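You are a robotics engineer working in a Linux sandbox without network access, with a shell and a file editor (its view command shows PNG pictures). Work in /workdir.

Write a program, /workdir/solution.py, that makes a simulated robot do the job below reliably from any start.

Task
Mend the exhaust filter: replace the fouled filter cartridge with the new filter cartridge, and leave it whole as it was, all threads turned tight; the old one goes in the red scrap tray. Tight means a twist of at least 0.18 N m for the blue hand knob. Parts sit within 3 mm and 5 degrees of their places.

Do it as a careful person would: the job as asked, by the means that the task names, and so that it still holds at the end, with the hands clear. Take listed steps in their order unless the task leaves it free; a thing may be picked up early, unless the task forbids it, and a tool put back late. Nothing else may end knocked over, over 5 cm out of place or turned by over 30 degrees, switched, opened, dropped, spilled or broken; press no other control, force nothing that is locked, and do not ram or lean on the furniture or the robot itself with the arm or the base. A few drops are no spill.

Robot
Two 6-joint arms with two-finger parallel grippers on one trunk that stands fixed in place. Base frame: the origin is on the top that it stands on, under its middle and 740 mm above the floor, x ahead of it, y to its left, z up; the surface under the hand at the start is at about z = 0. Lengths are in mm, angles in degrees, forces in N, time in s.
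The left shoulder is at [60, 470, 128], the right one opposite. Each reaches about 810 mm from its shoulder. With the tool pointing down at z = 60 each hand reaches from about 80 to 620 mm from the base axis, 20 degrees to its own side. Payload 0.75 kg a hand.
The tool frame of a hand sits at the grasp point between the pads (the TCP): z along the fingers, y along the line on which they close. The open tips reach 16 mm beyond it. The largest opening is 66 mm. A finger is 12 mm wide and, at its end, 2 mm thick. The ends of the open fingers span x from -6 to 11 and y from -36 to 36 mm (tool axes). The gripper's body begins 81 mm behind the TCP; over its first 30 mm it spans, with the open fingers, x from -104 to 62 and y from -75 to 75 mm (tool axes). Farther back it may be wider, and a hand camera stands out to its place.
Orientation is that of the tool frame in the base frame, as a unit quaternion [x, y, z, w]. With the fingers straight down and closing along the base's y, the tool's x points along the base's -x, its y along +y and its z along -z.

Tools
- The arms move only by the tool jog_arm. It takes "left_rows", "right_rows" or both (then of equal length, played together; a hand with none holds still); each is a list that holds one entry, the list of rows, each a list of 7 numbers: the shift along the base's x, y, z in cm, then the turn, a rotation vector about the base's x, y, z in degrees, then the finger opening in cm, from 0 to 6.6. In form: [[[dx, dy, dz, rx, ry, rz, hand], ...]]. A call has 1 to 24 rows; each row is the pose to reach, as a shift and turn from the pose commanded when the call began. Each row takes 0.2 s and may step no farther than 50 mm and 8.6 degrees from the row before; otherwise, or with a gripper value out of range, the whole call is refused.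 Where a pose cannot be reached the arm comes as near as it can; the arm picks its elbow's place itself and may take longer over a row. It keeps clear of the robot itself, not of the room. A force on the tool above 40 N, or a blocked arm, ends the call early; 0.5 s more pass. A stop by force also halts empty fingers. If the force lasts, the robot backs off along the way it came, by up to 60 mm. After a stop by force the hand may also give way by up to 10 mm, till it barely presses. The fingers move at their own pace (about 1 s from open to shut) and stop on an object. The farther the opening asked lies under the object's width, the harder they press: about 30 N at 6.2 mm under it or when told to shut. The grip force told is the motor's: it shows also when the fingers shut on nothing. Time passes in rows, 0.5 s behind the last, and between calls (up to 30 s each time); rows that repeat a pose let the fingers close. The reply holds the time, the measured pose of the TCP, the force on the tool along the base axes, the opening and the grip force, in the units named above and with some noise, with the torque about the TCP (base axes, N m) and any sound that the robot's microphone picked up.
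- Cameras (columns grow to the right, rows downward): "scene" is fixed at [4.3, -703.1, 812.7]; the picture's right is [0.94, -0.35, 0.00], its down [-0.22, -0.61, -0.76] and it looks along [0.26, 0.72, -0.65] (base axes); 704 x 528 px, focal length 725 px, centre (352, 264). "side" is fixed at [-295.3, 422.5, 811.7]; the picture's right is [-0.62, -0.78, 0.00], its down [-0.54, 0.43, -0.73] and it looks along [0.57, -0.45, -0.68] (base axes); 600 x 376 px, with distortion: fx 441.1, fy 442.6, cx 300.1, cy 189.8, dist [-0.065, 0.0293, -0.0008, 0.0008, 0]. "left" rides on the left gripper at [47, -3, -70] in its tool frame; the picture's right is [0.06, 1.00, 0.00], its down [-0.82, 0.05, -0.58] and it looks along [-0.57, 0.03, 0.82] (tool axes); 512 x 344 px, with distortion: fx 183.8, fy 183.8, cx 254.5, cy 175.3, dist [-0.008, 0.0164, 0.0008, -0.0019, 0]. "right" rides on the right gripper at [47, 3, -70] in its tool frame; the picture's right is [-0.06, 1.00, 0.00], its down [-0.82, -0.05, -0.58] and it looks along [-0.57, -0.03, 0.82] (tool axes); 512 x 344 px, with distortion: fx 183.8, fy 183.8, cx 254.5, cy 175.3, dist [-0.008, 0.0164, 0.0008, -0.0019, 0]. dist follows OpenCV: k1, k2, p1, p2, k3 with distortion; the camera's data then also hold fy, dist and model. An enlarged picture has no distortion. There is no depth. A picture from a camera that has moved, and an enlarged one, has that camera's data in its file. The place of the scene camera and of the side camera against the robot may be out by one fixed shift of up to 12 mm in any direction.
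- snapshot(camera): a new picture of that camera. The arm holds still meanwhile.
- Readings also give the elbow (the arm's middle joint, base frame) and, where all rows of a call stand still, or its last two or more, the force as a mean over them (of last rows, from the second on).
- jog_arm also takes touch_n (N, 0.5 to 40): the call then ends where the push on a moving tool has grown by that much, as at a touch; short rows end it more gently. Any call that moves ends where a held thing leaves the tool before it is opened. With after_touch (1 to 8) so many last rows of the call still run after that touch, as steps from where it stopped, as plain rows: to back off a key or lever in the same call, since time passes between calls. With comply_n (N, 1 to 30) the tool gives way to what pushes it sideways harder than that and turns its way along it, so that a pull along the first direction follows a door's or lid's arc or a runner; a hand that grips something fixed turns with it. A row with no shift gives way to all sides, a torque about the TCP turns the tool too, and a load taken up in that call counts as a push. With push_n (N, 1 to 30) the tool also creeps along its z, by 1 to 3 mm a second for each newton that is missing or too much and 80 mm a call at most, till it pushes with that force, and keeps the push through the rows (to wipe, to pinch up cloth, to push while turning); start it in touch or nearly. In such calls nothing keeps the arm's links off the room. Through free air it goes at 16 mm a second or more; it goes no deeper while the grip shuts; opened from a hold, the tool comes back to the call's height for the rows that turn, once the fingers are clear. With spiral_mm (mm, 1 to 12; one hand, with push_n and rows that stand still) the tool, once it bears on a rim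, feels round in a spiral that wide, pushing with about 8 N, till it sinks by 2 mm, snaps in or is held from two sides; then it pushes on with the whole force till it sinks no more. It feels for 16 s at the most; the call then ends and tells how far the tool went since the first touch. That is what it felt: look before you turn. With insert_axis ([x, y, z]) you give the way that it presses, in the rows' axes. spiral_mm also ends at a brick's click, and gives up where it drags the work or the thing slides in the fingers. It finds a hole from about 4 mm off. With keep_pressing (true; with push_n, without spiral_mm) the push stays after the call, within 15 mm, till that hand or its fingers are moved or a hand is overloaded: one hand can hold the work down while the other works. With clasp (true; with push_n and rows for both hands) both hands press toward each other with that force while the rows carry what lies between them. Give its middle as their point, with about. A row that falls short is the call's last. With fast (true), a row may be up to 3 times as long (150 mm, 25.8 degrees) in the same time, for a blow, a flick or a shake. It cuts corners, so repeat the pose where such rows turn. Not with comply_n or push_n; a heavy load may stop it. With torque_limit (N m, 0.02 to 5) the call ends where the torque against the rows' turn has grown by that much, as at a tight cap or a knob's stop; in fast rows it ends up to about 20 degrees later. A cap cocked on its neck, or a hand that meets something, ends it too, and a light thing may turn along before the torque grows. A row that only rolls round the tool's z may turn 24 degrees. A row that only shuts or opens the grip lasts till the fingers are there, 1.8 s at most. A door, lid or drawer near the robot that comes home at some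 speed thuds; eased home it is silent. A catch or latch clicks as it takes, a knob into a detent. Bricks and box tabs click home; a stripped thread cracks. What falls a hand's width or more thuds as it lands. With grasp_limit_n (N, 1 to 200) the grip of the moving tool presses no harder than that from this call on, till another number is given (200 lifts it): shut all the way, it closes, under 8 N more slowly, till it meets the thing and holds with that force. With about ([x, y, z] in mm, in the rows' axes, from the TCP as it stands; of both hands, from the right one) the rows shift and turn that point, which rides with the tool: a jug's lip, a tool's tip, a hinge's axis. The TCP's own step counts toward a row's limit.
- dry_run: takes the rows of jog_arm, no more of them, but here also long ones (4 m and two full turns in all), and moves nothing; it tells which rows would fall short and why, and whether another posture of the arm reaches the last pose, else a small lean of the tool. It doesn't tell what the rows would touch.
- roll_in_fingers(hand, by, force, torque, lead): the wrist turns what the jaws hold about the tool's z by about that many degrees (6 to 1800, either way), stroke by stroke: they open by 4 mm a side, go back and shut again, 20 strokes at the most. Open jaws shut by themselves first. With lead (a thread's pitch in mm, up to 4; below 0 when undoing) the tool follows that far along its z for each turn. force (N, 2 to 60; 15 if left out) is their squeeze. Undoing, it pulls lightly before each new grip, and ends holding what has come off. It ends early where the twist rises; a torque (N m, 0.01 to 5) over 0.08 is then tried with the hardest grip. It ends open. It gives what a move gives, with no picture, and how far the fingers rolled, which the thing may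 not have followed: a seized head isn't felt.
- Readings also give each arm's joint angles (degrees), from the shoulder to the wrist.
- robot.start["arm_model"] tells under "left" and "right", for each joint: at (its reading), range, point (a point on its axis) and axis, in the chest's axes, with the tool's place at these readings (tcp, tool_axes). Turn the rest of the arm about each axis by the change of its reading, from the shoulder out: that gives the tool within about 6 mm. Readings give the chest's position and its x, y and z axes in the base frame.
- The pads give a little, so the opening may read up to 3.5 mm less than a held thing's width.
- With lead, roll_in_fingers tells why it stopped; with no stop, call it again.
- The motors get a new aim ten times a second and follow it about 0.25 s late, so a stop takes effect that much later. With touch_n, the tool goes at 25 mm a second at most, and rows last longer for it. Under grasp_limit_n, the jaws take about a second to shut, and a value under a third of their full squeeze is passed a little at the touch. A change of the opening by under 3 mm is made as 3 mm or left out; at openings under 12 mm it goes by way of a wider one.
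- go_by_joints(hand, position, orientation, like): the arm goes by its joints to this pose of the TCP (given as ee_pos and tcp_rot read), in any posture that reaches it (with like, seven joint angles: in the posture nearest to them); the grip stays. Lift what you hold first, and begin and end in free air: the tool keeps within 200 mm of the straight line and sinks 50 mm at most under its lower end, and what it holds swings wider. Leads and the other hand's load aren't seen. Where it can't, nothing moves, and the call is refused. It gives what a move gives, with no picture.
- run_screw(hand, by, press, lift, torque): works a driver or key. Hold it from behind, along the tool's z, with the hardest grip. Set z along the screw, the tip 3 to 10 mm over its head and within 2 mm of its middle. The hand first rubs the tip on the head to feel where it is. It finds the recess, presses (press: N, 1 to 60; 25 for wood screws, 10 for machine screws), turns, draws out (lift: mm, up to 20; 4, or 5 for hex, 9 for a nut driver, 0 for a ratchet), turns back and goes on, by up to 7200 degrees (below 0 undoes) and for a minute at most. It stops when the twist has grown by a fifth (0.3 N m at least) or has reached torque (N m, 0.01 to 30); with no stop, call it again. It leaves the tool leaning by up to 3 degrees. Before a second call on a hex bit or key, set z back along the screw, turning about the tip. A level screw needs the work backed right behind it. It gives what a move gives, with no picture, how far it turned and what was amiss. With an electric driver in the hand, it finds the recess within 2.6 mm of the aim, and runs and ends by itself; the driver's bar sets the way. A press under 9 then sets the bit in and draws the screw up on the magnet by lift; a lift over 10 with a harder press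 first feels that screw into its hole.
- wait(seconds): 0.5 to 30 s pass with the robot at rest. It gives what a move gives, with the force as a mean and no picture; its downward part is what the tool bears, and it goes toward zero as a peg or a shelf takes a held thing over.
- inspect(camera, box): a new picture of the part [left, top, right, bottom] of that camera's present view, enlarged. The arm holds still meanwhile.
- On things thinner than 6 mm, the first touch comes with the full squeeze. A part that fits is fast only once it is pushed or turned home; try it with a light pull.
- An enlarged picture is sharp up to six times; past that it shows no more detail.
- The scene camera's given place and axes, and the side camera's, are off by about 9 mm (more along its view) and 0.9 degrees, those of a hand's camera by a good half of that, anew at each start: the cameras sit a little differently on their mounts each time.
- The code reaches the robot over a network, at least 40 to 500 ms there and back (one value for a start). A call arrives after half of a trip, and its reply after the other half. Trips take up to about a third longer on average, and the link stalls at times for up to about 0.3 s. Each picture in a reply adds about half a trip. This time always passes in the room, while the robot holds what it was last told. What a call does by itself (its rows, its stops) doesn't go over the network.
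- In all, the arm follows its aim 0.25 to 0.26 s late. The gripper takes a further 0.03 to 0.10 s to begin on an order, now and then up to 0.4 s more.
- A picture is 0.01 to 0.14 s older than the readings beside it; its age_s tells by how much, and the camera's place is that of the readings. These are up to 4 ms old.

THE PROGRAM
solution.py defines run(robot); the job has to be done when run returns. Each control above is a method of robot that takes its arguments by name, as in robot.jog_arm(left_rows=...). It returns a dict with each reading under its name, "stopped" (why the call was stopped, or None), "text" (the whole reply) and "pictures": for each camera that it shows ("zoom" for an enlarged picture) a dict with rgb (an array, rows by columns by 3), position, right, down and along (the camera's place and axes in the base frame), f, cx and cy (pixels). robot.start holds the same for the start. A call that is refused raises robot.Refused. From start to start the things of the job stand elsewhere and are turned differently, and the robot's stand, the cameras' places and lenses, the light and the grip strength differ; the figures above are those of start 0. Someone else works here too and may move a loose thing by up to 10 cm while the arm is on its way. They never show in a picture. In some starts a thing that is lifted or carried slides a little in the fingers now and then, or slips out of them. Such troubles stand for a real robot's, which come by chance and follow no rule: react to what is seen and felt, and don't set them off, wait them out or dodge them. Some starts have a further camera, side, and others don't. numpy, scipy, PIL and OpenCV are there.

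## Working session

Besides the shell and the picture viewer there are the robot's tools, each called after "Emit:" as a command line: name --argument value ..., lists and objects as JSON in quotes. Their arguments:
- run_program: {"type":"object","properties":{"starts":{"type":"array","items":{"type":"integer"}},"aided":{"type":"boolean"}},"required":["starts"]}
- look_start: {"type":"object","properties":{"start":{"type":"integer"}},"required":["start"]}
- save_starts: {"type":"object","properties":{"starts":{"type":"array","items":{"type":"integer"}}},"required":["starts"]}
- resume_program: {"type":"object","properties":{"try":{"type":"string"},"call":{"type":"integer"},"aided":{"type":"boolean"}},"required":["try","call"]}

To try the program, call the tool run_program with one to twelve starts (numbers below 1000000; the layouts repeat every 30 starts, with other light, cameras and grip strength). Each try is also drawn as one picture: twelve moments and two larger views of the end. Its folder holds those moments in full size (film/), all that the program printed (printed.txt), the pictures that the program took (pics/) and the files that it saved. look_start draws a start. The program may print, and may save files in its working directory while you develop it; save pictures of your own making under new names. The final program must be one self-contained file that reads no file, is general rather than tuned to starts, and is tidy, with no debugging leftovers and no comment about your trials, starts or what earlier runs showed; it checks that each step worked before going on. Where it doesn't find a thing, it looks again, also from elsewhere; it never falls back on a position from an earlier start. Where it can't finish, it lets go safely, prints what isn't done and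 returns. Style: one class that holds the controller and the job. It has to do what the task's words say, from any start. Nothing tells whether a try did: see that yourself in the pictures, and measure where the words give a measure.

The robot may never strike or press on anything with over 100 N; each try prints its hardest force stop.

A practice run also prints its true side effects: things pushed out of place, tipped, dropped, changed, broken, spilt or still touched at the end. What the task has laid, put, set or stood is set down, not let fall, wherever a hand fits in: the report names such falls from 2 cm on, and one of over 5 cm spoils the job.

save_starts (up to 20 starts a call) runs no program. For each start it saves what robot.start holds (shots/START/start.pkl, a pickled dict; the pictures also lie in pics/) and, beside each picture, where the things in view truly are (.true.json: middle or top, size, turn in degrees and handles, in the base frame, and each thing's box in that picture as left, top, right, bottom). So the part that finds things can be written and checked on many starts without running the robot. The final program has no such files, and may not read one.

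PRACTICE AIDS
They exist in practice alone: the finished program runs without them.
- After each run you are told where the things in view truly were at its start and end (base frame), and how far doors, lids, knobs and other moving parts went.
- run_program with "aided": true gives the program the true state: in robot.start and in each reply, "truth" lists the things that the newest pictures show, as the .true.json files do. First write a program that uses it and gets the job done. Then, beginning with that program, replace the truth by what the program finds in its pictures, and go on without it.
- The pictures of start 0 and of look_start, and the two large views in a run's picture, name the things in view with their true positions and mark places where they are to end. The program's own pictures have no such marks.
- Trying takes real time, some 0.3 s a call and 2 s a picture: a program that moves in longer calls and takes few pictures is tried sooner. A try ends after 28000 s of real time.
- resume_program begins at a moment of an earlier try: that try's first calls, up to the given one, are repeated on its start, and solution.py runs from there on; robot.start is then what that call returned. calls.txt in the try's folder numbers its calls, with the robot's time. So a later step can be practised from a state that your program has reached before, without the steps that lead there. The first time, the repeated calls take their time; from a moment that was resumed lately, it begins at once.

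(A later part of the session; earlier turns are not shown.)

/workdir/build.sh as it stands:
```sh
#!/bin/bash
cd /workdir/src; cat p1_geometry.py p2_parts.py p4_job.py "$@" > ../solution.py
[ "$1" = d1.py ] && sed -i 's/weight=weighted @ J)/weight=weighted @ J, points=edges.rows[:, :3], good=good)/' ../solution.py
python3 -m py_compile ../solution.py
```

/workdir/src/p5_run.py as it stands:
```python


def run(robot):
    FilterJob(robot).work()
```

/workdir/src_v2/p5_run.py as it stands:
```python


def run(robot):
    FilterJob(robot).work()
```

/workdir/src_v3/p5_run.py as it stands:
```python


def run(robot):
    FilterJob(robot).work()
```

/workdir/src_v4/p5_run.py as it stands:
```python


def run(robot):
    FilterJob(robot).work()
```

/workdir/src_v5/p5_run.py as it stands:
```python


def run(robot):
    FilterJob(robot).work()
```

```bash
cd /workdir; ./build.sh p5_run.py; OMP_NUM_THREADS=1 timeout 570 python3 dev/held2.py
```

```text
1364 80
030_start48/m049.pkl CARTRIDGE 0.66 0.65 [-0. -0. -0. -0. -0.] 
030_start48/m054.pkl CARTRIDGE 0.68 0.68 [ 0. -0. -0. -0. -0.] 
030_start5/m037.pkl CARTRIDGE 0.64 0.64 [ 0. -0. -0. -0. -0.] 
030_start5/m038.pkl CARTRIDGE 0.64 0.64 [-0. -0. -0. -0. -0.] 
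030_start5/m047.pkl CARTRIDGE 0.71 0.69 [-0.6  0.   0.2  0.6 -0.6] 
030_start5/m093.pkl DOME 0.71 0.86 [ 0.5  0.  -0.   0.  -0.9] SWITCH
030_start74/m049.pkl CARTRIDGE 0.68 0.68 [ 0.  0. -0. -0.  0.] 
030_start74/m109.pkl DOME 0.72 0.32 [-4.5  2.7  1.4  1.3 -1.3] 
030_start77/m035.pkl CARTRIDGE 0.62 0.62 [-0.  0. -0.  0.  0.] 
030_start77/m040.pkl CARTRIDGE 0.70 0.69 [-0.  0. -0. -0.  0.] 
030_start77/m101.pkl KNOB 0.70 0.70 [ 0.  0.  0. -0. -0.] 
031_start75/m046.pkl DOME 0.69 0.64 [-0.9  0.2  0.2  0.3  1.5] 
031_start78/m037.pkl CARTRIDGE 0.72 0.71 [-0. -0.  0. -0. -0.] 
031_start78/m046.pkl DOME 0.70 0.83 [ 0.5 -0.3 -0.  -0.6 -0.7] SWITCH
031_start81/m036.pkl CARTRIDGE 0.71 0.71 [-0.  0.  0. -0.  0.] 
031_start82/m029.pkl CARTRIDGE 0.64 0.65 [-0.  0.  0. -0. -0.] 
031_start82/m036.pkl CARTRIDGE 0.70 0.70 [-0.  0.  0.  0. -0.] 
031_start82/m037.pkl CARTRIDGE 0.68 0.71 [-0.5 -0.4  0.2  0.3  0.7] 
031_start82/m038.pkl CARTRIDGE 0.71 0.71 [ 0. -0. -0.  0.  0.] 
031_start83/m027.pkl CARTRIDGE 0.71 0.71 [ 0. -0. -0.  0.  0.] 
031_start85/m036.pkl CARTRIDGE 0.71 0.71 [ 0. -0. -0.  0.  0.] 
031_start85/m037.pkl CARTRIDGE 0.72 0.72 [ 0.  0. -0. -0. -0.] 
031_start86/m038.pkl CARTRIDGE 0.65 0.68 [ 1.8  0.1 -0.4  1.8 -0.2] 
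031_start87/m036.pkl CARTRIDGE 0.69 0.70 [ 0. -0. -0. -0. -0.] 
031_start87/m037.pkl CARTRIDGE 0.71 0.72 [-0.  0. -0.  0.  0.] 
035_start86/m038.pkl CARTRIDGE 0.71 0.71 [ 0. -0. -0.  0. -0.] 
036_start90/m038.pkl CARTRIDGE 0.65 0.65 [ 0.  0. -0.  0.  0.] 
036_start91/m036.pkl CARTRIDGE 0.71 0.71 [-0. -0.  0.  0. -0.] 
036_start91/m038.pkl CARTRIDGE 0.71 0.71 [ 0. -0. -0. -0. -0.] 
036_start92/m027.pkl CARTRIDGE 0.69 0.67 [ 0. -0. -0.  0. -0.] 
036_start92/m029.pkl CARTRIDGE 0.67 0.66 [ 0.  0. -0.  0. -0.] 
036_start95/m036.pkl CARTRIDGE 0.72 0.71 [-0.1 -0.   0.  -0.  -0. ] 
036_start95/m038.pkl CARTRIDGE 0.68 0.68 [-0. -0.  0.  0. -0.] 
036_start97/m028.pkl CARTRIDGE 0.57 0.81 [-0.1 -0.  -7.2 -0.1 -1.4] SWITCH
036_start97/m039.pkl CARTRIDGE 0.70 0.69 [ 0.  0. -0.  0. -0.] 
038_start97/m038.pkl CARTRIDGE 0.69 0.70 [ 0.  0. -0.  0. -0.] 
039_start102/m046.pkl DOME 0.69 0.84 [ 0.6 -0.5 -0.  -0.8 -0.8] SWITCH
039_start104/m039.pkl CARTRIDGE 0.64 0.64 [ 0. -0. -0.  0.  0.] 
039_start104/m040.pkl CARTRIDGE 0.70 0.70 [ 0. -0. -0.  0.  0.] 
039_start104/m041.pkl CARTRIDGE 0.69 0.70 [ 0. -0. -0.  0.  0.] 
039_start104/m042.pkl CARTRIDGE 0.70 0.69 [-0.  0.  0. -0. -0.] 
039_start104/m043.pkl CARTRIDGE 0.67 0.65 [-0.  0.  0. -0. -0.] 
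039_start106/m048.pkl DOME 0.61 0.82 [ 0.7 -0.6 -0.1 -1.  -1. ] SWITCH
039_start106/m050.pkl DOME 0.62 0.80 [ 0.5 -0.5 -0.1 -0.9 -0.7] SWITCH
039_start108/m037.pkl CARTRIDGE 0.67 0.70 [ 0.  -0.1 -0.  -0.1 -0.1] 
039_start109/m046.pkl DOME 0.72 0.71 [ 0.7  0.5  0.   0.9 -0.9] 
039_start112/m027.pkl CARTRIDGE 0.71 0.71 [-0.  0.  0. -0. -0.] 
040_start113/m039.pkl CARTRIDGE 0.64 0.66 [-2.   0.6 -1.3 -0.4  0.7] 
040_start114/m032.pkl CARTRIDGE 0.69 0.71 [ 0.  0.  0. -0. -0.] 
040_start114/m043.pkl CARTRIDGE 0.71 0.72 [-0.   0.1 -0.  -0.1  0.5] 
040_start115/m035.pkl CARTRIDGE 0.70 0.69 [-0.  0. -0.  0. -0.] 
040_start115/m089.pkl DOME 0.53 0.76 [-0.5  0.8 -0.2  1.8  1.2] SWITCH
040_start116/m045.pkl CARTRIDGE 0.55 0.81 [-0.5 -0.1 -9.  -0.9  0.9] SWITCH
041_start113/m039.pkl CARTRIDGE 0.70 0.72 [-0.1  0.1  0.   0.1  0.2] 
041_start113/m061.pkl CARTRIDGE 0.71 0.72 [-0.6 -0.3  0.7  0.3 -0. ] 
041_start114/m038.pkl CARTRIDGE 0.69 0.70 [ 0. -0. -0.  0.  0.] 
041_start114/m078.pkl DOME 0.70 0.68 [-0.  -0.  -0.  -0.   0.1] 
041_start117/m027.pkl CARTRIDGE 0.71 0.71 [ 0. -0. -0.  0.  0.] 
041_start117/m054.pkl CARTRIDGE 0.67 0.67 [-0.   0.  -0.   0.  -0.1] 
041_start117/m065.pkl CARTRIDGE 0.68 0.65 [ 0.7  0.1  1.4 -0.1 -0.3] 
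041_start117/m103.pkl KNOB 0.68 0.65 [-0.1 -0.  -0.4 -0.3 -0.4] 
041_start118/m039.pkl CARTRIDGE 0.52 0.68 [ 0.7  1.9 -1.1 -1.2  1.9] SWITCH
041_start118/m055.pkl CARTRIDGE 0.69 0.76 [ 1.5 -1.8 -6.6  0.3 -1.6] 
041_start118/m056.pkl CARTRIDGE 0.62 0.69 [ 0.1  0.1 -0.6  0.5  1.2] 
041_start118/m060.pkl CARTRIDGE 0.53 0.32 [23.8 -0.5 -6.3  4.2 -4.8] 
041_start118/m061.pkl CARTRIDGE 0.70 0.95 [-3.1 -2.1 -0.2  0.4 -6.4] SWITCH
041_start118/m067.pkl CARTRIDGE 0.72 0.74 [-0.3  0.1  0.1  0.3 -0.3] 
043_start119/m038.pkl CARTRIDGE 0.63 0.63 [ 0. -0. -0. -0.  0.] 
043_start119/m041.pkl CARTRIDGE 0.71 0.72 [-0. -0.  0.  0. -0.] 
043_start119/m050.pkl DOME 0.62 0.83 [ 1.1  0.6 -0.5  0.7 -0.8] SWITCH
043_start121/m038.pkl CARTRIDGE 0.68 0.70 [-0.  0. -0. -0. -0.] 
043_start121/m040.pkl CARTRIDGE 0.71 0.71 [ 0. -0. -0. -0. -0.] 
043_start121/m041.pkl CARTRIDGE 0.71 0.72 [ 0. -0. -0. -0. -0.] 
044_start131/m046.pkl CARTRIDGE 0.69 0.69 [ 0.6 -0.8 -0.1 -0.2 -1.4] 
044_start132/m047.pkl DOME 0.71 0.87 [ 0.3 -0.6 -0.1 -1.1 -0.6] SWITCH
044_start134/m033.pkl CARTRIDGE 0.71 0.71 [ 0.  0. -0.  0.  0.] 
047_start136/m058.pkl DOME 0.72 0.70 [ 0.   0.1 -0.   0.2 -0. ] 
047_start136/m059.pkl DOME 0.71 0.71 [ 0.9 -0.5  0.   0.1  0.7] 
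049_start136/m039.pkl CARTRIDGE 0.57 0.80 [-0.6  0.7 -8.2 -1.3 -1.3] SWITCH
049_start136/m041.pkl CARTRIDGE 0.56 0.79 [-2.  -0.2 -6.2 -1.7 -2. ] SWITCH
```

```bash
cd /workdir; ./build.sh d1.py r11.py
```

```text
(no output)
```

Emit:
resume_program --try "044_start136" --call 104

```text
start 136: the program ran to its end; ended at 605 s after 242 calls; force stops 0; side effects: none; picture: runs/050_start136/film.png
truly, at the start (base frame, mm): new filter cartridge middle [341.0, -216.0, 37.0], turned -114.0 degrees; steel filter dome middle [285.0, -70.0, 92.0], turned -90.0 degrees; blue hand knob middle [285.0, -70.0, 150.0], turned -90.0 degrees; scrap top [305.0, 215.0, 4.0], turned -90.0 degrees; red scrap tray middle [305.0, 215.0, 18.0], turned -90.0 degrees; filter leaflet middle [530.0, -148.0, 133.0], turned -105.0 degrees
truly, at the end (base frame, mm): new filter cartridge middle [285.0, -70.0, 83.0], turned 171.0 degrees; steel filter dome middle [286.0, -70.0, 92.0], turned -90.0 degrees; blue hand knob middle [142.0, -90.0, 13.0], turned 69.0 degrees; fouled filter cartridge middle [307.0, 218.0, 41.0], turned -48.0 degrees; scrap top [305.0, 215.0, 4.0], turned -90.0 degrees; red scrap tray middle [305.0, 215.0, 18.0], turned -90.0 degrees
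dome slid 25 hang 90.7 [285.05 -66.86 135.16]
> the dome has slid in the fingers
dome slid 12 hang 74.9 [286.33 -69.65 147.04]
> the dome has slid in the fingers
dome slid 20 hang 82.3 [286.46 -68.25 141.43]
> the dome has slid in the fingers
dome slid 10 hang 72.8 [284.49 -68.24 151.11]
fouled cartridge slid 22 hang 78.9 [286.19 -67.88 140.56]
> the fouled cartridge has slid in the fingers
fouled cartridge slid 12 hang 70.6 [284.73 -68.17 148.91]
new cartridge slid 20 hang 78.6 [ 347.66 -210.9   145.95]
new cartridge slid 12 hang 71.4 [152.21  16.64 151.61]
done
```

```bash
cd /workdir; cat runs/050_start136/log.txt | grep -v settle | cut -c1-160 | head -150
```

```text
PICK  call 104 t 232 dome
  plan dome right 64 [285.18 -67.65  92.  ] lean 0 tilt 0 yaw 0 sway 0 cpu 0.5
  v21 DOME sup 0.78 sh 0.93 d [-0.5 -0.3  1.6] at [284.1 -68.4  47.6] lean 0.9
  v22 DOME sup 0.91 sh 0.90 d [ 2.   1.  -0.4] at [286.6 -67.4  47.1] lean 0.6
  width 47.7
  v23 DOME sup 0.31 sh 1.00 d [ 0.7 -0.4  4.4] at [285.7 -66.7 164.6] lean 1.2
  v23 DOME sup 0.88 sh 1.00 d [-14.3   0.2 -14.8] at [285.  -66.9 135.2] lean 0.6
  press -10 short 1.1 [ 0.57 -0.08  8.94] F [-0.1 -0.6  0.8] foot [287.47 -67.42  56.08]
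  press 2 short 2.0 [ 0.   -0.13 -0.02] F [-0.2 -1.  11.9] foot [286.18 -67.85  47.13]
RECOVER LookupError('the dome has slid in the fingers') 121
LOCATE dome 121
  v24 DOME sup 0.82 sh 0.93 d [-0.6 -1.3 -0.9] at [284.1 -69.3  47.2] lean 0.7
  located [284.55 -68.92  93.15] lean 1 heading 37 low 46.8 cpu 0.1
PICK  call 124 t 263 dome
  plan dome right 64 [284.55 -68.92  93.15] lean 1 tilt 0 yaw 0 sway 0 cpu 0.4
  v25 DOME sup 0.78 sh 0.92 d [0.5 0.1 0.2] at [284.5 -69.1  47.4] lean 0.8
  v26 DOME sup 0.86 sh 0.94 d [0.5 0.3 0. ] at [284.7 -69.3  47.4] lean 0.6
  width 47.2
  v27 DOME sup 0.35 sh 0.99 d [-8.5  4.8 -3.2] at [276.4 -66.2 156.2] lean 0.5
  v27 DOME sup 0.81 sh 1.00 d [1.1 1.2 0.6] at [286.3 -69.7 147. ] lean 0.3
  press -10 short 3.7 [-0.81 -0.18  6.33] F [-0.4  2.4  0.4] foot [284.93 -68.07  53.76]
  press 2 short 1.7 [-1.02  1.01 -0.33] F [ 0.9  1.2 12.9] foot [285.44 -66.24  47.12]
RECOVER LookupError('the dome has slid in the fingers') 138
LOCATE dome 138
  v28 DOME sup 0.81 sh 0.90 d [-0.3  0.9 -0.7] at [284.4 -66.2  47.3] lean 1.0
  located [284.93 -66.8   93.3 ] lean 1 heading -52 low 46.9 cpu 0.1
PICK  call 141 t 289 dome
  plan dome right 64 [284.93 -66.8   93.3 ] lean 1 tilt 0 yaw 0 sway 0 cpu 0.5
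  v29 DOME sup 0.76 sh 0.93 d [-0.3  0.1  0.5] at [284.  -66.3  47.8] lean 0.9
  v30 DOME sup 0.91 sh 0.90 d [ 2.4 -0.7 -0.7] at [286.8 -67.   47.1] lean 0.5
  width 47.2
  v31 DOME sup 0.31 sh 1.00 d [-1.1 -0.4 -5.1] at [284.5 -68.9 156.2] lean 2.2
  v31 DOME sup 0.87 sh 1.00 d [-0.6 -0.3 -6.9] at [286.5 -68.3 141.4] lean 0.6
  press -10 short 3.1 [-0.51 -0.59  6.86] F [-0.5  0.4  0.2] foot [285.37 -68.33  53.96]
  press 2 short 2.2 [ 0.2  -0.01  0.19] F [2.6 2.5 8.5] foot [286.72 -67.39  47.28]
  press 6 short 6.0 [ 0.2  -0.09  0.03] F [-0.2 -0.7 11.3] foot [287.2  -66.79  47.11]
RECOVER LookupError('the dome has slid in the fingers') 157
LOCATE dome 157
  v32 DOME sup 0.85 sh 0.93 d [-0.8 -1.3 -0.7] at [283.9 -69.3  47.3] lean 0.8
  located [284.37 -68.92  93.3 ] lean 1 heading 39 low 47.0 cpu 0.1
PICK  call 160 t 318 dome
  plan dome right 64 [284.37 -68.92  93.3 ] lean 1 tilt 0 yaw 0 sway 0 cpu 0.5
  v33 DOME sup 0.88 sh 0.92 d [0.5 0.1 0.3] at [284.4 -69.3  47.6] lean 0.8
  v34 DOME sup 0.86 sh 0.91 d [0.8 0.7 0.1] at [284.8 -69.   47.7] lean 0.7
  width 46.7
  v35 DOME sup 0.34 sh 0.93 d [ 3.5 -0.8  5. ] at [289.4 -70.  166.3] lean 2.3
  v35 DOME sup 0.81 sh 1.00 d [0.6 0.9 2.9] at [284.5 -68.2 151.1] lean 0.5
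SET_ASIDE  call 169 t 331 right
  set_down [ 236. -208.    0.] lean 0 tool tilt 0
  v36 DOME sup 0.79 sh 1.00 d [-0.2 -0.   0. ] at [ 235.8 -208.    50.7] lean 0.5
  press -10 short 1.3 [ 0.29 -0.12  8.72] F [ 0.1 -0.7  0.1] foot [ 235.99 -208.      8.7 ]
  press 2 short 3.6 [0.06 0.51 1.6 ] F [-3.4 -4.4 16. ] foot [ 236.32 -207.2     1.62]
  v37 DOME sup 0.78 sh 1.00 d [-0.3 -0.9  1.6] at [ 236.7 -208.3    1.6] lean 0.9
PICK  call 180 t 348 fouled cartridge
  plan fouled cartridge left 60 [285.18 -67.65  83.  ] lean 0 tilt 24 yaw -45 sway 0 cpu 0.8
  v38 CARTRIDGE sup 0.81 sh 0.91 d [-0.4  0.2  0.7] at [284.9 -67.4  46.7] lean 0.1
  v39 CARTRIDGE sup 0.82 sh 0.93 d [-0.2  0.1  0.2] at [284.8 -67.3  46.9] lean 0.1
  width 31.1
  v40 CARTRIDGE sup 0.47 sh 1.00 d [ 1.1 -2.1  0.3] at [286.  -67.5 162.7] lean 0.8
  v40 CARTRIDGE sup 0.80 sh 1.00 d [ -7.5   6.8 -16. ] at [286.2 -67.9 140.6] lean 1.2
  press -10 short 3.3 [-0.02  0.88  6.74] F [ 0.4 -2.5  3.5] foot [286.76 -68.42  53.71]
  press 2 short 1.8 [ 0.3   0.3  -0.17] F [-0.3 -0.7  7.7] foot [287.35 -69.28  46.81]
  press 6 short 5.8 [ 0.33  0.1  -0.19] F [-1.5  2.2 13.3] foot [287.9  -69.85  46.84]
RECOVER LookupError('the fouled cartridge has slid in the fingers') 198
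LOCATE fouled cartridge 198
  v41 CARTRIDGE sup 0.86 sh 0.88 d [ 0.7 -0.2 -3.3] at [286.1 -67.9  44.7] lean 0.3
  located [285.91 -67.88  81.7 ] lean 0 heading -175 low 44.6 cpu 0.1
PICK  call 202 t 394 fouled cartridge
  plan fouled cartridge left 60 [285.91 -67.88  81.7 ] lean 0 tilt 24 yaw -45 sway 0 cpu 0.9
  v42 CARTRIDGE sup 0.83 sh 0.90 d [-0.6  0.4  2.1] at [285.4 -67.5  46.8] lean 0.1
  v43 CARTRIDGE sup 0.86 sh 0.91 d [-0.1 -0.   0.1] at [285.3 -67.5  46.9] lean 0.1
  width 30.8
  v44 CARTRIDGE sup 0.65 sh 1.00 d [ 0.3 -1.3 -4.2] at [284.8 -68.2 156.3] lean 2.2
  v44 CARTRIDGE sup 0.80 sh 1.00 d [-9.4  8.6 -5.7] at [284.7 -68.2 148.9] lean 0.3
SCRAP  call 213 t 415 left
  tray [304. 220.] 90
  set_down [304. 220.   4.] lean 0 tool tilt 24
  v46 CARTRIDGE sup 0.81 sh 1.00 d [ 1.4 -0.3 -0. ] at [307.2 218.2  54.9] lean 2.9
  press -10 short 0.1 [0.47 0.04 9.88] F [ 0.5 -0.4  1.9] foot [304.34 220.1   13.88]
  press 2 short 2.1 [0.25 0.18 0.12] F [-1.2 -0.5  7.8] foot [304.44 220.25   4.13]
  press 6 short 6.1 [2.28 0.3  0.12] F [-4.   3.6 15.4] foot [307.06 220.44   4.13]
  v47 CARTRIDGE sup 0.87 sh 1.00 d [-2.8  0.3  0.4] at [304.3 220.9   4.4] lean 0.1
  tray [304. 220.] 90
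PICK  call 230 t 442 new cartridge
  plan new cartridge right 60 [ 343.11 -212.93   36.86] lean 0 tilt 8 yaw 60 sway 0 cpu 0.6
  v49 CARTRIDGE sup 0.81 sh 1.00 d [1.8 0.8 2. ] at [ 345.6 -211.5    1.9] lean 1.4
  v50 CARTRIDGE sup 0.81 sh 1.00 d [-0.3 -0.5  0.2] at [ 346.  -211.3    2.1] lean 1.5
  width 31.6
  v51 CARTRIDGE sup 0.32 sh 1.00 d [-1.  -2.4 -3.3] at [ 345.5 -215.6  163.2] lean 1.5
  v51 CARTRIDGE sup 0.75 sh 1.00 d [ -6.4 -10.3 -13.9] at [ 347.7 -210.9  146. ] lean 2.3
SET_ASIDE  call 240 t 461 right
  set_down [152.  16.   0.] lean 0 tool tilt 6
  v52 CARTRIDGE sup 0.82 sh 1.00 d [-0.7 -0.   0.1] at [149.9  15.5  41.8] lean 0.7
  press -10 short 0.8 [-0.58  0.31 10.84] F [0.5 1.2 2.3] foot [151.44  16.05  10.84]
  press 2 short 1.6 [-0.5   0.31 -0.39] F [0.1 0.8 7.2] foot [151.5   16.18  -0.39]
  press 6 short 5.9 [-0.32  1.02 -0.06] F [-1.   1.9 13.2] foot [151.98  17.23  -0.07]
  v53 CARTRIDGE sup 0.86 sh 1.00 d [-2.1 -0.2  0.1] at [150.7  16.2   0.2] lean 1.3
PICK  call 252 t 481 new cartridge
  plan new cartridge right 60 [150.69  16.16  37.16] lean 0 tilt 0 yaw 15 sway 0 cpu 0.6
  v54 CARTRIDGE sup 0.83 sh 1.00 d [-0.6  0.  -0.1] at [151.1  16.3   0.1] lean 1.6
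  v55 CARTRIDGE sup 0.86 sh 1.00 d [-1.3 -0.   0.3] at [150.6  16.6   0.4] lean 1.3
  width 30.6
  v56 CARTRIDGE sup 0.54 sh 1.00 d [-0.4 -0.2 -3.9] at [151.5  16.3 160.5] lean 0.9
  v56 CARTRIDGE sup 0.75 sh 1.00 d [-11.9  -3.3  -6.5] at [152.2  16.6 151.6] lean 1.3
THREAD  call 266 t 501 right
  v57 BASE sup 0.96 sh 0.82 d [0.4 0.5 0.7] at [285.9 -67.    0.7] lean 0.2
  v58 CARTRIDGE sup 0.81 sh 1.00 d [-0.6  0.2  0.3] at [ 284.3 -113.4  160. ] lean 1.0
  v59 CARTRIDGE sup 0.81 sh 1.00 d [ 0.  -0.2 -0.3] at [286.8 -69.1 156.9] lean 0.3
  v60 CARTRIDGE sup 0.86 sh 1.00 d [-0.5 -0.3  0.3] at [284.6 -65.5  85.9] lean 0.2
  press -16 short 8.1 [ 0.89  0.46 24.11] F [-1.6 -1.2 16.9] foot [287.2  -66.06  70.78]
  v61 CARTRIDGE sup 0.78 sh 1.00 d [ 1.2 -0.2  0. ] at [289.  -66.5  85.6] lean 2.0
  press -16 short 2.0 [ 0.16  0.69 17.99] F [ 0.7 -0.6  3.1] foot [286.09 -66.02  64.66]
  press 5 short 5.3 [1.21 0.24 0.27] F [ 0.2 -1.  14.8] foot [287.43 -66.74  46.93]
  v62 CARTRIDGE sup 0.78 sh 0.80 d [-1.2 -0.1  0. ] at [285.8 -67.   46.9] lean 0.2
  v63 CARTRIDGE sup 0.85 sh 0.87 d [-0.9 -0.1 -0.1] at [285.7 -67.   47.2] lean 0.2
PICK  call 297 t 537 dome
  plan dome right 64 [ 236.68 -208.28   47.65] lean 0 tilt 0 yaw 0 sway 0 cpu 0.5
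  v64 DOME sup 0.81 sh 1.00 d [ 0.3  0.1 -0.3] at [ 238.6 -208.3    1.4] lean 2.0
  v65 DOME sup 0.81 sh 1.00 d [-2.6  0.2  0.3] at [ 236.5 -208.1    1.7] lean 0.6
  width 46.7
  v66 DOME sup 0.84 sh 1.00 d [-0.4 -0.8  0.1] at [ 234.6 -209.5  164.4] lean 0.1
THREAD  call 307 t 555 right
  v67 BASE sup 0.92 sh 0.56 d [0.6 0.6 0.7] at [285.8 -67.1   0.7] lean 0.0
  v68 DOME sup 0.87 sh 1.00 d [-0.1  0.  -0.1] at [ 284.9 -111.5  158. ] lean 0.1
  v69 DOME sup 0.85 sh 1.00 d [ 0.1 -0.   0.3] at [286.8 -67.9 158. ] lean 0.2
  v70 DOME sup 0.84 sh 1.00 d [-0.5 -0.3  0. ] at [284.2 -66.6  67.4] lean 0.1
  press 0 short 0.8 [ 0.04 -0.66  0.75] F [-1.5 -2.4  6. ] foot [285.85 -67.83  47.41]
  press 5 short 5.5 [ 0.23 -0.27  0.54] F [-1.1 -1.7 13.7] foot [285.92 -67.19  47.21]
  v71 DOME sup 0.76 sh 0.90 d [-0.6 -0.1  0.1] at [285.1 -67.7  47.3] lean 0.4
  v72 DOME sup 0.84 sh 0.93 d [-1.4 -0.6  0.5] at [283.8 -68.4  48. ] lean 0.8
  v73 DOME sup 0.76 sh 1.00 d [ 2.3  1.9 -0.8] at [286.5 -66.2  47.2] lean 0.7
  v74 DOME sup 0.92 sh 0.91 d [ 1.5  1.  -1.1] at [285.5 -67.4  46.9] lean 0.2
  v75 DOME sup 0.90 sh 0.92 d [0.1 0.  0.1] at [285.8 -67.4  47. ] lean 0.2
  width 47.2
  v76 DOME sup 0.93 sh 0.92 d [ 0.2 -0.3 -0.3] at [286.3 -67.5  47.3] lean 0.3
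  v77 DOME sup 0.78 sh 1.00 d [0.2 0.8 0.1] at [286.6 -66.7  47.4] lean 0.2
```

```bash
cd /workdir; ./build.sh p5_run.py; awk 'length>120{print FILENAME": "FNR}' solution.py; python3 -m pyflakes solution.py 2>&1 | head; sed -n 1,434p solution.py
```

```text
python3.13: No module named pyflakes
"""Replaces the cartridge of an exhaust filter with a two-armed robot.

Lengths are in mm and angles in degrees. A pose is a 4 x 4 matrix; a part's own frame has its
origin in the middle of its foot and z along its axis.
"""
from contextlib import suppress
from copy import copy
from itertools import product
from types import SimpleNamespace as Record

import cv2
import numpy as np
from numpy.linalg import inv, norm
from scipy import ndimage
from scipy.optimize import least_squares
from scipy.spatial.transform import Rotation

UP = np.array([0.0, 0.0, 1.0])


# ------------------------------------------------------------------ poses

def unit(v):
    return np.asarray(v, float) / norm(v, axis=-1, keepdims=True)


def wrap(angle, period=360.0):
    return (angle + period / 2) % period - period / 2


def turn(rotvec):
    return Rotation.from_rotvec(np.array(rotvec, float), degrees=True).as_matrix()


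def turn_of(R):
    return Rotation.from_matrix(R).as_rotvec(degrees=True)


def frame(p=(0, 0, 0), R=np.eye(3)):
    T = np.eye(4)
    T[:3, :3], T[:3, 3] = R, p
    return T


def upright(p, yaw=0.0):
    return frame(p, turn(yaw * UP))


def raised(T, height):
    return frame(height * UP) @ T


def put(T, points):
    return np.asarray(points, float) @ T[:3, :3].T + T[:3, 3]


def yaw_of(T):
    return np.degrees(np.arctan2(T[1, 0] - T[0, 1], T[0, 0] + T[1, 1]))


def lean_of(T):
    return np.degrees(np.arccos(np.clip(T[2, 2], -1, 1)))


def stands(T):
    return lean_of(T) < 20


def lies(T):
    return 20 <= lean_of(T) <= 160


def heading_of(T):
    """The direction towards which the pose's z leans."""
    return np.degrees(np.arctan2(T[1, 2], T[0, 2]))


def spun(T, yaw):
    """T turned about the vertical through its origin."""
    return frame(T[:3, 3], turn(yaw * UP) @ T[:3, :3])


def nudged(T, change, pivot=(0, 0, 0)):
    """T shifted by change[:3] and turned by change[3:] about its own axes through its point pivot."""
    R = turn(change[3:])
    return frame(change[:3]) @ T @ frame(pivot - R @ pivot, R)


def change_to(T, other, pivot=(0, 0, 0)):
    """The change with which nudged takes T to the other pose."""
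    return np.r_[put(other, pivot) - put(T, pivot), turn_of(T[:3, :3].T @ other[:3, :3])]


def pointing(p, yaw=0.0, tilt=0.0):
    """A tool pose with the fingers down, their tips swung by tilt towards the heading yaw."""
    return frame(p, turn(yaw * UP) @ turn([0, 180 - tilt, 0]))


# ------------------------------------------------------------------ arms

JOINT_RANGE = np.array([[-174, -90, 10, -174, -104, -174], [174, 80, 165, 174, 125, 174]])
STEADY_RANGE = np.array([[-170, -60, 22, -120, 20, -168], [170, 77, 140, 120, 122, 168]])


def arm_pose(arm, q):
    """The tool pose at these joint angles: waist, shoulder, elbow, forearm roll, wrist, roll."""
    upper = Rotation.from_euler("ZY", q[:2], degrees=True).as_matrix()
    fore = upper @ turn([0, q[2], 0])
    hand = fore @ Rotation.from_euler("ZYZ", q[3:], degrees=True).as_matrix()
    return frame(arm.shoulder + arm.links @ [upper[:, 2], fore[:, 2], hand[:, 2]], hand)


def arm_joints(arm, T):
    """The joint angles for a tool pose, elbow up; out of reach, the elbow comes out straight."""
    upper, fore, hand = arm.links
    x, y, z = wrist = T[:3, 3] - hand * T[:3, 2] - arm.shoulder
    bend = np.arccos(np.clip((wrist @ wrist - upper ** 2 - fore ** 2) / (2 * upper * fore), -1, 1))
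    lean = np.arctan2(np.hypot(x, y), z) - np.arctan2(fore * np.sin(bend), upper + fore * np.cos(bend))
    waist = np.arctan2(y, x)
    rest = Rotation.from_euler("ZY", [waist, lean + bend]).inv() * Rotation.from_matrix(T[:3, :3])
    return np.degrees([waist, lean, bend, *rest.as_euler("ZYZ")])


def reach_margin(arm, T):
    """By how many degrees the joints keep inside the range in which the arm is steady."""
    q = arm_joints(arm, T)
    return min(*(q - STEADY_RANGE[0]), *(STEADY_RANGE[1] - q))


def wrist_line(arm, T):
    """Points along the middle of the wrist and of the outer forearm."""
    q = arm_joints(arm, T)
    fore = Rotation.from_euler("ZY", [q[0], q[1] + q[2]], degrees=True).apply(UP)
    wrist = put(T, -arm.links[2] * UP)
    return wrist - np.array([*(T[:3, 2] * d for d in (-80, -40, 0)), *(fore * d for d in (40, 80, 120))])


def tilt_cost(tilt):
    return abs(tilt) / 2 + tilt ** 2 / 60


def eased(length):
    """Shares of a way that is this many full steps long, starting and ending gently."""
    steps = [0.35, 0.7, *[1] * int(np.ceil(length - 2.3)), 0.7, 0.4, 0.15] if length > 1 else \
        [0.6, 0.3, 0.1] if length > 0.3 else [1]
    return np.cumsum(steps) / np.sum(steps)


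# ------------------------------------------------------------------ pictures

ANY, BRIGHT = np.zeros(3), np.full(3, 1 / 3)
BLUE, RED, BROWN, YELLOW = np.array([[-0.8, -0.2, 1.0], [1.0, -0.7, -0.3], [1.0, 0.0, -1.0], [0.5, 0.5, -1.0]])


def view_of(picture):
    """A picture with its lens and the pose of its camera."""
    axes = np.column_stack([picture["right"], picture["down"], picture["along"]])
    return Record(rgb=np.asarray(picture["rgb"], np.float32), size=np.array(picture["rgb"].shape[1::-1]),
                  f=np.array([picture["f"], picture.get("fy", picture["f"])], float),
                  centre=np.array([picture["cx"], picture["cy"]], float) - 0.5,
                  dist=np.array(picture.get("dist", [0] * 5), float),
                  pose=frame(picture["position"], Rotation.from_matrix(axes).as_matrix()),
                  clear=np.ones(picture["rgb"].shape[:2], np.uint8))


def project(view, points):
    q = (np.asarray(points, float) - view.pose[:3, 3]) @ view.pose[:3, :3]
    x, y = (np.clip(q[..., i] / np.maximum(q[..., 2], 1e-3), -3, 3) for i in range(2))
    k1, k2, p1, p2, k3 = view.dist
    r2 = x * x + y * y
    gain = 1 + r2 * (k1 + r2 * (k2 + r2 * k3))
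    return np.stack([x * gain + 2 * p1 * x * y + p2 * (r2 + 2 * x * x),
                     y * gain + p1 * (r2 + 2 * y * y) + 2 * p2 * x * y], -1) * view.f + view.centre


def point_at(view, pixel, height):
    """The point at this height that the pixel shows."""
    flat = cv2.undistortPoints(((pixel - view.centre) / view.f).reshape(1, 1, 2), np.eye(3), view.dist)
    ray = view.pose[:3, :3] @ np.append(flat, 1)
    return view.pose[:3, 3] + ray * (height - view.pose[2, 3]) / min(ray[2], -0.05)


def scale_at(view, point):
    """Pixels to the millimetre at this point."""
    return view.f[0] / max((point - view.pose[:3, 3]) @ view.pose[:3, 2], 1.0)


def inside(view, pixels, margin=0):
    return np.all((pixels >= margin) & (pixels <= view.size - 1 - margin), axis=-1)


def sample(view, pixels):
    at = [pixels[..., 1], pixels[..., 0]]
    return np.stack([ndimage.map_coordinates(view.rgb[..., c], at, order=1, mode="nearest")
                     for c in range(3)], -1)


def tint(rgb, colour):
    """How strongly pixels lean to this colour, whatever their brightness."""
    return rgb @ colour / (rgb.mean(-1) + 15)


def blank(view, corners):
    """Marks the part of the picture that the solid with these corners covers."""
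    cv2.fillConvexPoly(view.clear, cv2.convexHull(np.rint(project(view, corners)).astype(np.int32)), 0)


def visible(view, points, others=()):
    """Which points are in the picture and not behind the fingers or the other (shape, pose) pairs."""
    pixels = project(view, points)
    column, row = np.moveaxis(np.clip(np.rint(pixels).astype(int), 0, view.size - 1), -1, 0)
    seen = inside(view, pixels, 3) & (view.clear[row, column] > 0)
    for shape, pose in others:
        seen &= ~hidden(shape, put(inv(pose), points), put(inv(pose), view.pose[:3, 3]), 1.5)
    return seen


# ------------------------------------------------------------------ shapes
# An edge is a row of 12: point, tangent, outward direction, and the colour that drops going outward.
# A body is a turned solid, given by rows of (z, radius, depth of its lobes) from the foot up.

LOBES = 7


def edges_of(points, tangents, outward, colour):
    return np.hstack(np.broadcast_arrays(points, tangents, outward, colour))


def line(a, b, count, outward, colour):
    return edges_of(np.linspace(a, b, count), unit(np.subtract(b, a)), np.array(outward), colour)


def circle(radius, z, count, colour):
    a = np.linspace(0, 2 * np.pi, count, endpoint=False)
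    radial = np.c_[np.cos(a), np.sin(a), 0 * a]
    return edges_of(radial * radius + z * UP, np.cross(UP, radial), radial, colour)


def shape_of(body, colour=ANY, marks=(), leans=(0,)):
    """A body, the colour of its outline, further edges that go with it, and the leans at which it can rest."""
    body = np.array([(*row, 0)[:3] for row in body], float)
    return Record(body=body, colour=colour, marks=np.vstack([np.zeros((0, 12)), *marks]), leans=leans,
                  length=body[-1, 0], middle=body[[0, -1], 0].mean() * UP)


def surround(shape, pose, margin):
    """Points all round the shape at this pose, with this many mm to spare."""
    rings = [circle(radius + margin, z, 12, ANY)[:, :3] for z, radius, _ in shape.body]
    return put(pose, np.vstack([*rings, shape.marks[:, :3] + margin * shape.marks[:, 6:9]]))


def lowest(shape, pose):
    return surround(shape, pose, 0)[:, 2].min()


def resting(shape, spot, R):
    """The pose at which the shape, turned by R, rests with its middle over the spot."""
    return frame(spot - R @ shape.middle * (1, 1, 0) - lowest(shape, frame(R=R)) * UP, R)


def rests(shape, spot, lean, headings):
    """The poses at which the shape rests over the spot, leaning towards each of the headings."""
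    return [resting(shape, spot, turn(heading * UP) @ turn([0, lean, 0]))
            for heading in (headings if lean % 180 else [0])]


def laid(shape, grip, spot, lean):
    """A held shape at rest over the spot, leaning about the line on which the fingers close, hand uppermost."""
    hinge = unit(grip[1, :3] * (1, 1, 0))
    return min((resting(shape, spot, turn(side * lean * hinge)) for side in (-1, 1)),
               key=lambda pose: (pose @ inv(grip))[2, 2])


def turned(shape, poses):
    """The poses, and for a lobed shape also its other turns about its axis."""
    yaws = np.arange(0, 360 / LOBES, 10.3) if shape.body[:, 2].any() else [0]
    return [pose @ upright((0, 0, 0), yaw) for pose in poses for yaw in yaws]


def lobed(radius, depth, angle):
    return radius - depth * (1 - np.cos(LOBES * angle)) / 2


def hidden(shape, points, eye, margin=-0.35):
    """Which points the shape's body, grown by the margin, hides from the eye."""
    heights = shape.body[:, 0]
    z = np.unique(np.r_[heights, np.arange(heights[0], heights[-1], 2.0)])
    rise = eye[2] - points[:, 2:]
    share = (z - points[:, 2:]) / np.where(np.abs(rise) < 1e-6, 1e-6, rise)
    x, y = (points[:, i, None] + share * (eye[i] - points[:, i, None]) for i in range(2))
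    radius, depth = (np.interp(z, heights, shape.body[:, i]) for i in (1, 2))
    within = np.hypot(x, y) < lobed(radius, depth, np.arctan2(y, x)) + margin
    return np.any(within & (share > 0.002) & (share < 1), axis=1)


def outline(shape, eye):
    """The edges along which the body's surface turns away from the eye."""
    count = LOBES * int(np.clip(shape.body[:, 1].max(), 4, 16))
    a = np.linspace(0, 2 * np.pi, count, endpoint=False)
    z, radius, depth = (shape.body[:, i, None] for i in range(3))

    def surface(angle):
        r = lobed(radius, depth, angle)
        return np.stack([r * np.cos(angle), r * np.sin(angle), z + 0 * angle], -1)

    rings, along = surface(a), unit(surface(a + 1e-3) - surface(a - 1e-3))
    sides = unit(np.cross(along[:-1] + along[1:], np.diff(rings, axis=0)))
    top = np.broadcast_to(UP, (1, count, 3))
    faces = np.concatenate([-top, sides, top])
    facing = np.sum(faces * (eye - np.concatenate([rings[:1], rings])), -1)
    rim = (facing[:-1] > 0) != (facing[1:] > 0)
    edges = [edges_of(rings[rim], along[rim], (faces[:-1] + faces[1:])[rim], shape.colour)]
    for i, k in zip(*np.nonzero((facing[1:-1] > 0) != np.roll(facing[1:-1] > 0, -1, axis=1))):
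        n = (k + 1) % count
        share = facing[i + 1, k] / (facing[i + 1, k] - facing[i + 1, n])
        low, high = (rings[j, k] + share * (rings[j, n] - rings[j, k]) for j in (i, i + 1))
        if norm(high - low) > 6:
            edges.append(line(low, high, int(norm(high - low) / 3), sides[i, k], shape.colour))
    return np.vstack(edges)


# ------------------------------------------------------------------ fitting shapes to pictures

def edges_in(view, shape, pose, others):
    """The shape's edges that show in the picture: their rows, pixels and outward normals there,
    a choice of them that is evenly spaced, and the share of the shape that they make up."""
    eye = put(inv(pose), view.pose[:3, 3])
    rows = np.vstack([shape.marks, outline(shape, eye)])
    rows = rows[~hidden(shape, rows[:, :3], eye)]
    at, ahead, out = (project(view, put(pose, rows[:, :3] + 0.01 * d)) for d in (0, rows[:, 3:6], rows[:, 6:9]))
    across = unit(ahead - at + 1e-12)[:, ::-1] * [1, -1]
    across *= np.where(np.sum(across * (out - at), -1) < 0, -1, 1)[:, None]
    tiles = np.rint(at / (2.5 * scale_at(view, put(pose, shape.middle)))) @ [1, 1e4]
    even = np.isin(np.arange(len(rows)), np.unique(tiles, return_index=True)[1])
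    seen = visible(view, put(pose, rows[:, :3]), others)
    return Record(rows=rows[seen], at=at[seen], across=across[seen], even=even[seen],
                  shown=seen[even].sum() / max(1, even.sum()))


def contrast(drop, colours):
    """How much of its edge's colour a drop in red, green and blue holds; any change counts for ANY."""
    return np.where(colours.any(-1), np.maximum(np.sum(drop * colours, -1), 0), np.sqrt(np.mean(drop ** 2, -1)))


def search(view, shape, poses, span, others=()):
    """Slides the shape over the picture by up to span mm from each pose; the outcomes, best first."""
    scale = scale_at(view, put(poses[len(poses) // 2], shape.middle))
    stride = max(1, int(scale * max(0.7, span / 24)))
    blurred = cv2.GaussianBlur(view.rgb, (0, 0), 0.5 + 0.6 * stride)
    floor = 0.012 * blurred.mean(-1, keepdims=True) + 0.8
    slopes = np.stack([cv2.Sobel(blurred, cv2.CV_32F, *d) / 8 / floor for d in ((1, 0), (0, 1))], -2)
    outcomes = []
    for pose in poses:
        edges = edges_in(view, shape, pose, others)
        if len(edges.at) < 30:
            continue
        middle = put(pose, shape.middle)
        count = int(span * scale_at(view, middle) / stride) + 1
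        shifts = stride * np.mgrid[-count:count + 1, -count:count + 1].reshape(2, -1).T
        chosen = np.flatnonzero(edges.even)
        chosen = chosen[::1 + len(chosen) // 110]
        column, row = (np.clip(np.rint(edges.at[chosen, i, None]).astype(int) + shifts[:, i], 0, view.size[i] - 1)
                       for i in range(2))
        axes = np.stack([-edges.across[chosen], edges.across[chosen, ::-1] * [1, -1]], 1).astype(np.float32)
        drops, colours = axes[:, None] @ slopes[row, column], edges.rows[chosen, None, 9:].astype(np.float32)
        crossing = contrast(drops[:, :, 0], colours)
        skew = np.maximum(contrast(drops[:, :, 1], colours), contrast(-drops[:, :, 1], colours))
        score = np.mean((crossing - skew) / (crossing + skew + 1), axis=0) * min(1, edges.shown / 0.8)
        moved = point_at(view, project(view, middle) + shifts[score.argmax()], middle[2])
        outcomes.append(Record(score=score.max(), pose=frame(moved - middle) @ pose))
    return sorted(outcomes, key=lambda outcome: -outcome.score)


def nearest_steps(view, edges, reach):
    """For each edge point, how far along its normal the picture shows that edge, and how surely."""
    at, across = edges.at, edges.across
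    blur = min(1.6, 0.6 + reach / 8)
    offsets = np.arange(-np.ceil(reach + 2 * blur + 1), np.ceil(reach + 2 * blur + 1) + 0.1, 0.5)
    grid = at[:, None] + offsets[:, None] * across[:, None]
    strip = sum(sample(view, grid + s * across[:, None, ::-1] * [1, -1]) for s in (-1.2, 0, 1.2)) / 3
    drop = -2 * ndimage.gaussian_filter1d(strip, 2 * blur, axis=1, order=1, mode="nearest")
    strength = contrast(drop, edges.rows[:, None, 9:]) / (0.012 * ndimage.gaussian_filter1d(strip.mean(-1), 4) + 0.8)
    inner = strength[:, 1:-1]
    peaks = (inner >= strength[:, :-2]) & (inner > strength[:, 2:]) & (np.abs(offsets[1:-1]) <= reach)
    k = 1 + np.argmax(peaks * np.sqrt(inner) * np.exp(-0.7 * (offsets[1:-1] / reach) ** 2), axis=1)
    low, top, high = (strength[np.arange(len(k)), k + d] for d in (-1, 0, 1))
    found = offsets[k] + 0.25 * np.clip((low - high) / np.minimum(low - 2 * top + high, -1e-6), -1, 1)
    return found, np.clip(top - 0.6, 0, 2) / 2 * peaks.any(1)


def fit(view, shape, prior, spread, others=()):
    """The pose near the prior at which the shape's edges meet the picture's.

    spread is how far the prior may be out, as a change for nudged. The result holds the pose, the
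    share of the shape that is in view, the share of that which the picture bears out, and the
    weight of what the picture alone tells.
    """
    x = np.zeros(6)
    stiffness = np.diag(1 / np.square(spread, dtype=float))

    def placed(change):
        return nudged(prior, change, shape.middle)

    def depths(change):
        return np.sum(project(view, put(placed(change), edges.rows[:, :3])) * edges.across, -1)

    for millimetres in (3, 2, 1.2, 0.8, 0.6):
        edges = edges_in(view, shape, placed(x), others)
        if len(edges.at) < 20:
            return Record(pose=prior, support=0.0, shown=0.0)
        reach = max(2.0, millimetres * scale_at(view, put(placed(x), shape.middle)))
        found, trust = nearest_steps(view, edges, reach)
        miss = -found
        J = np.column_stack([depths(x + 0.01 * d) - depths(x) for d in np.eye(6)]) / 0.01
        for width in np.geomspace(reach / 1.5, max(0.6, reach / 4), 5):
            weighted = J.T * 0.5 * trust / (1 + (miss / width) ** 2) ** 2
            step = np.linalg.solve(weighted @ J + stiffness, weighted @ miss + stiffness @ x)
            x, miss = x - step, miss - J @ step
    good = (np.abs(miss) < max(1.0, 0.5 * reach)) & (trust > 0.15)
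    return Record(pose=placed(x), support=good[edges.even].mean(), shown=edges.shown, weight=weighted @ J)


def match(view, shape, priors, span, spread, others=()):
    """Searches for the shape within span mm of the priors and fits it; the best of up to three fits."""
    best = Record(pose=priors[0], support=0.0, shown=0.0)
    finds = search(view, shape, priors, span, others)
    if span > 18 and finds:
        finds = search(view, shape, [found.pose for found in finds[:6]], 12, others)
    for found in finds[:3]:
        seen = fit(view, shape, found.pose, spread, others)
        best = seen if seen.support > best.support else best
        if best.support > 0.78:
            break
    return best
```

```bash
cd /workdir; cp -r src src_v6; cp solution.py dev/solution_v6.py; df -h /workdir | tail -1; du -sh runs
```

```text
/dev/vda        252G   19G   63G  23% /
17G	runs
```

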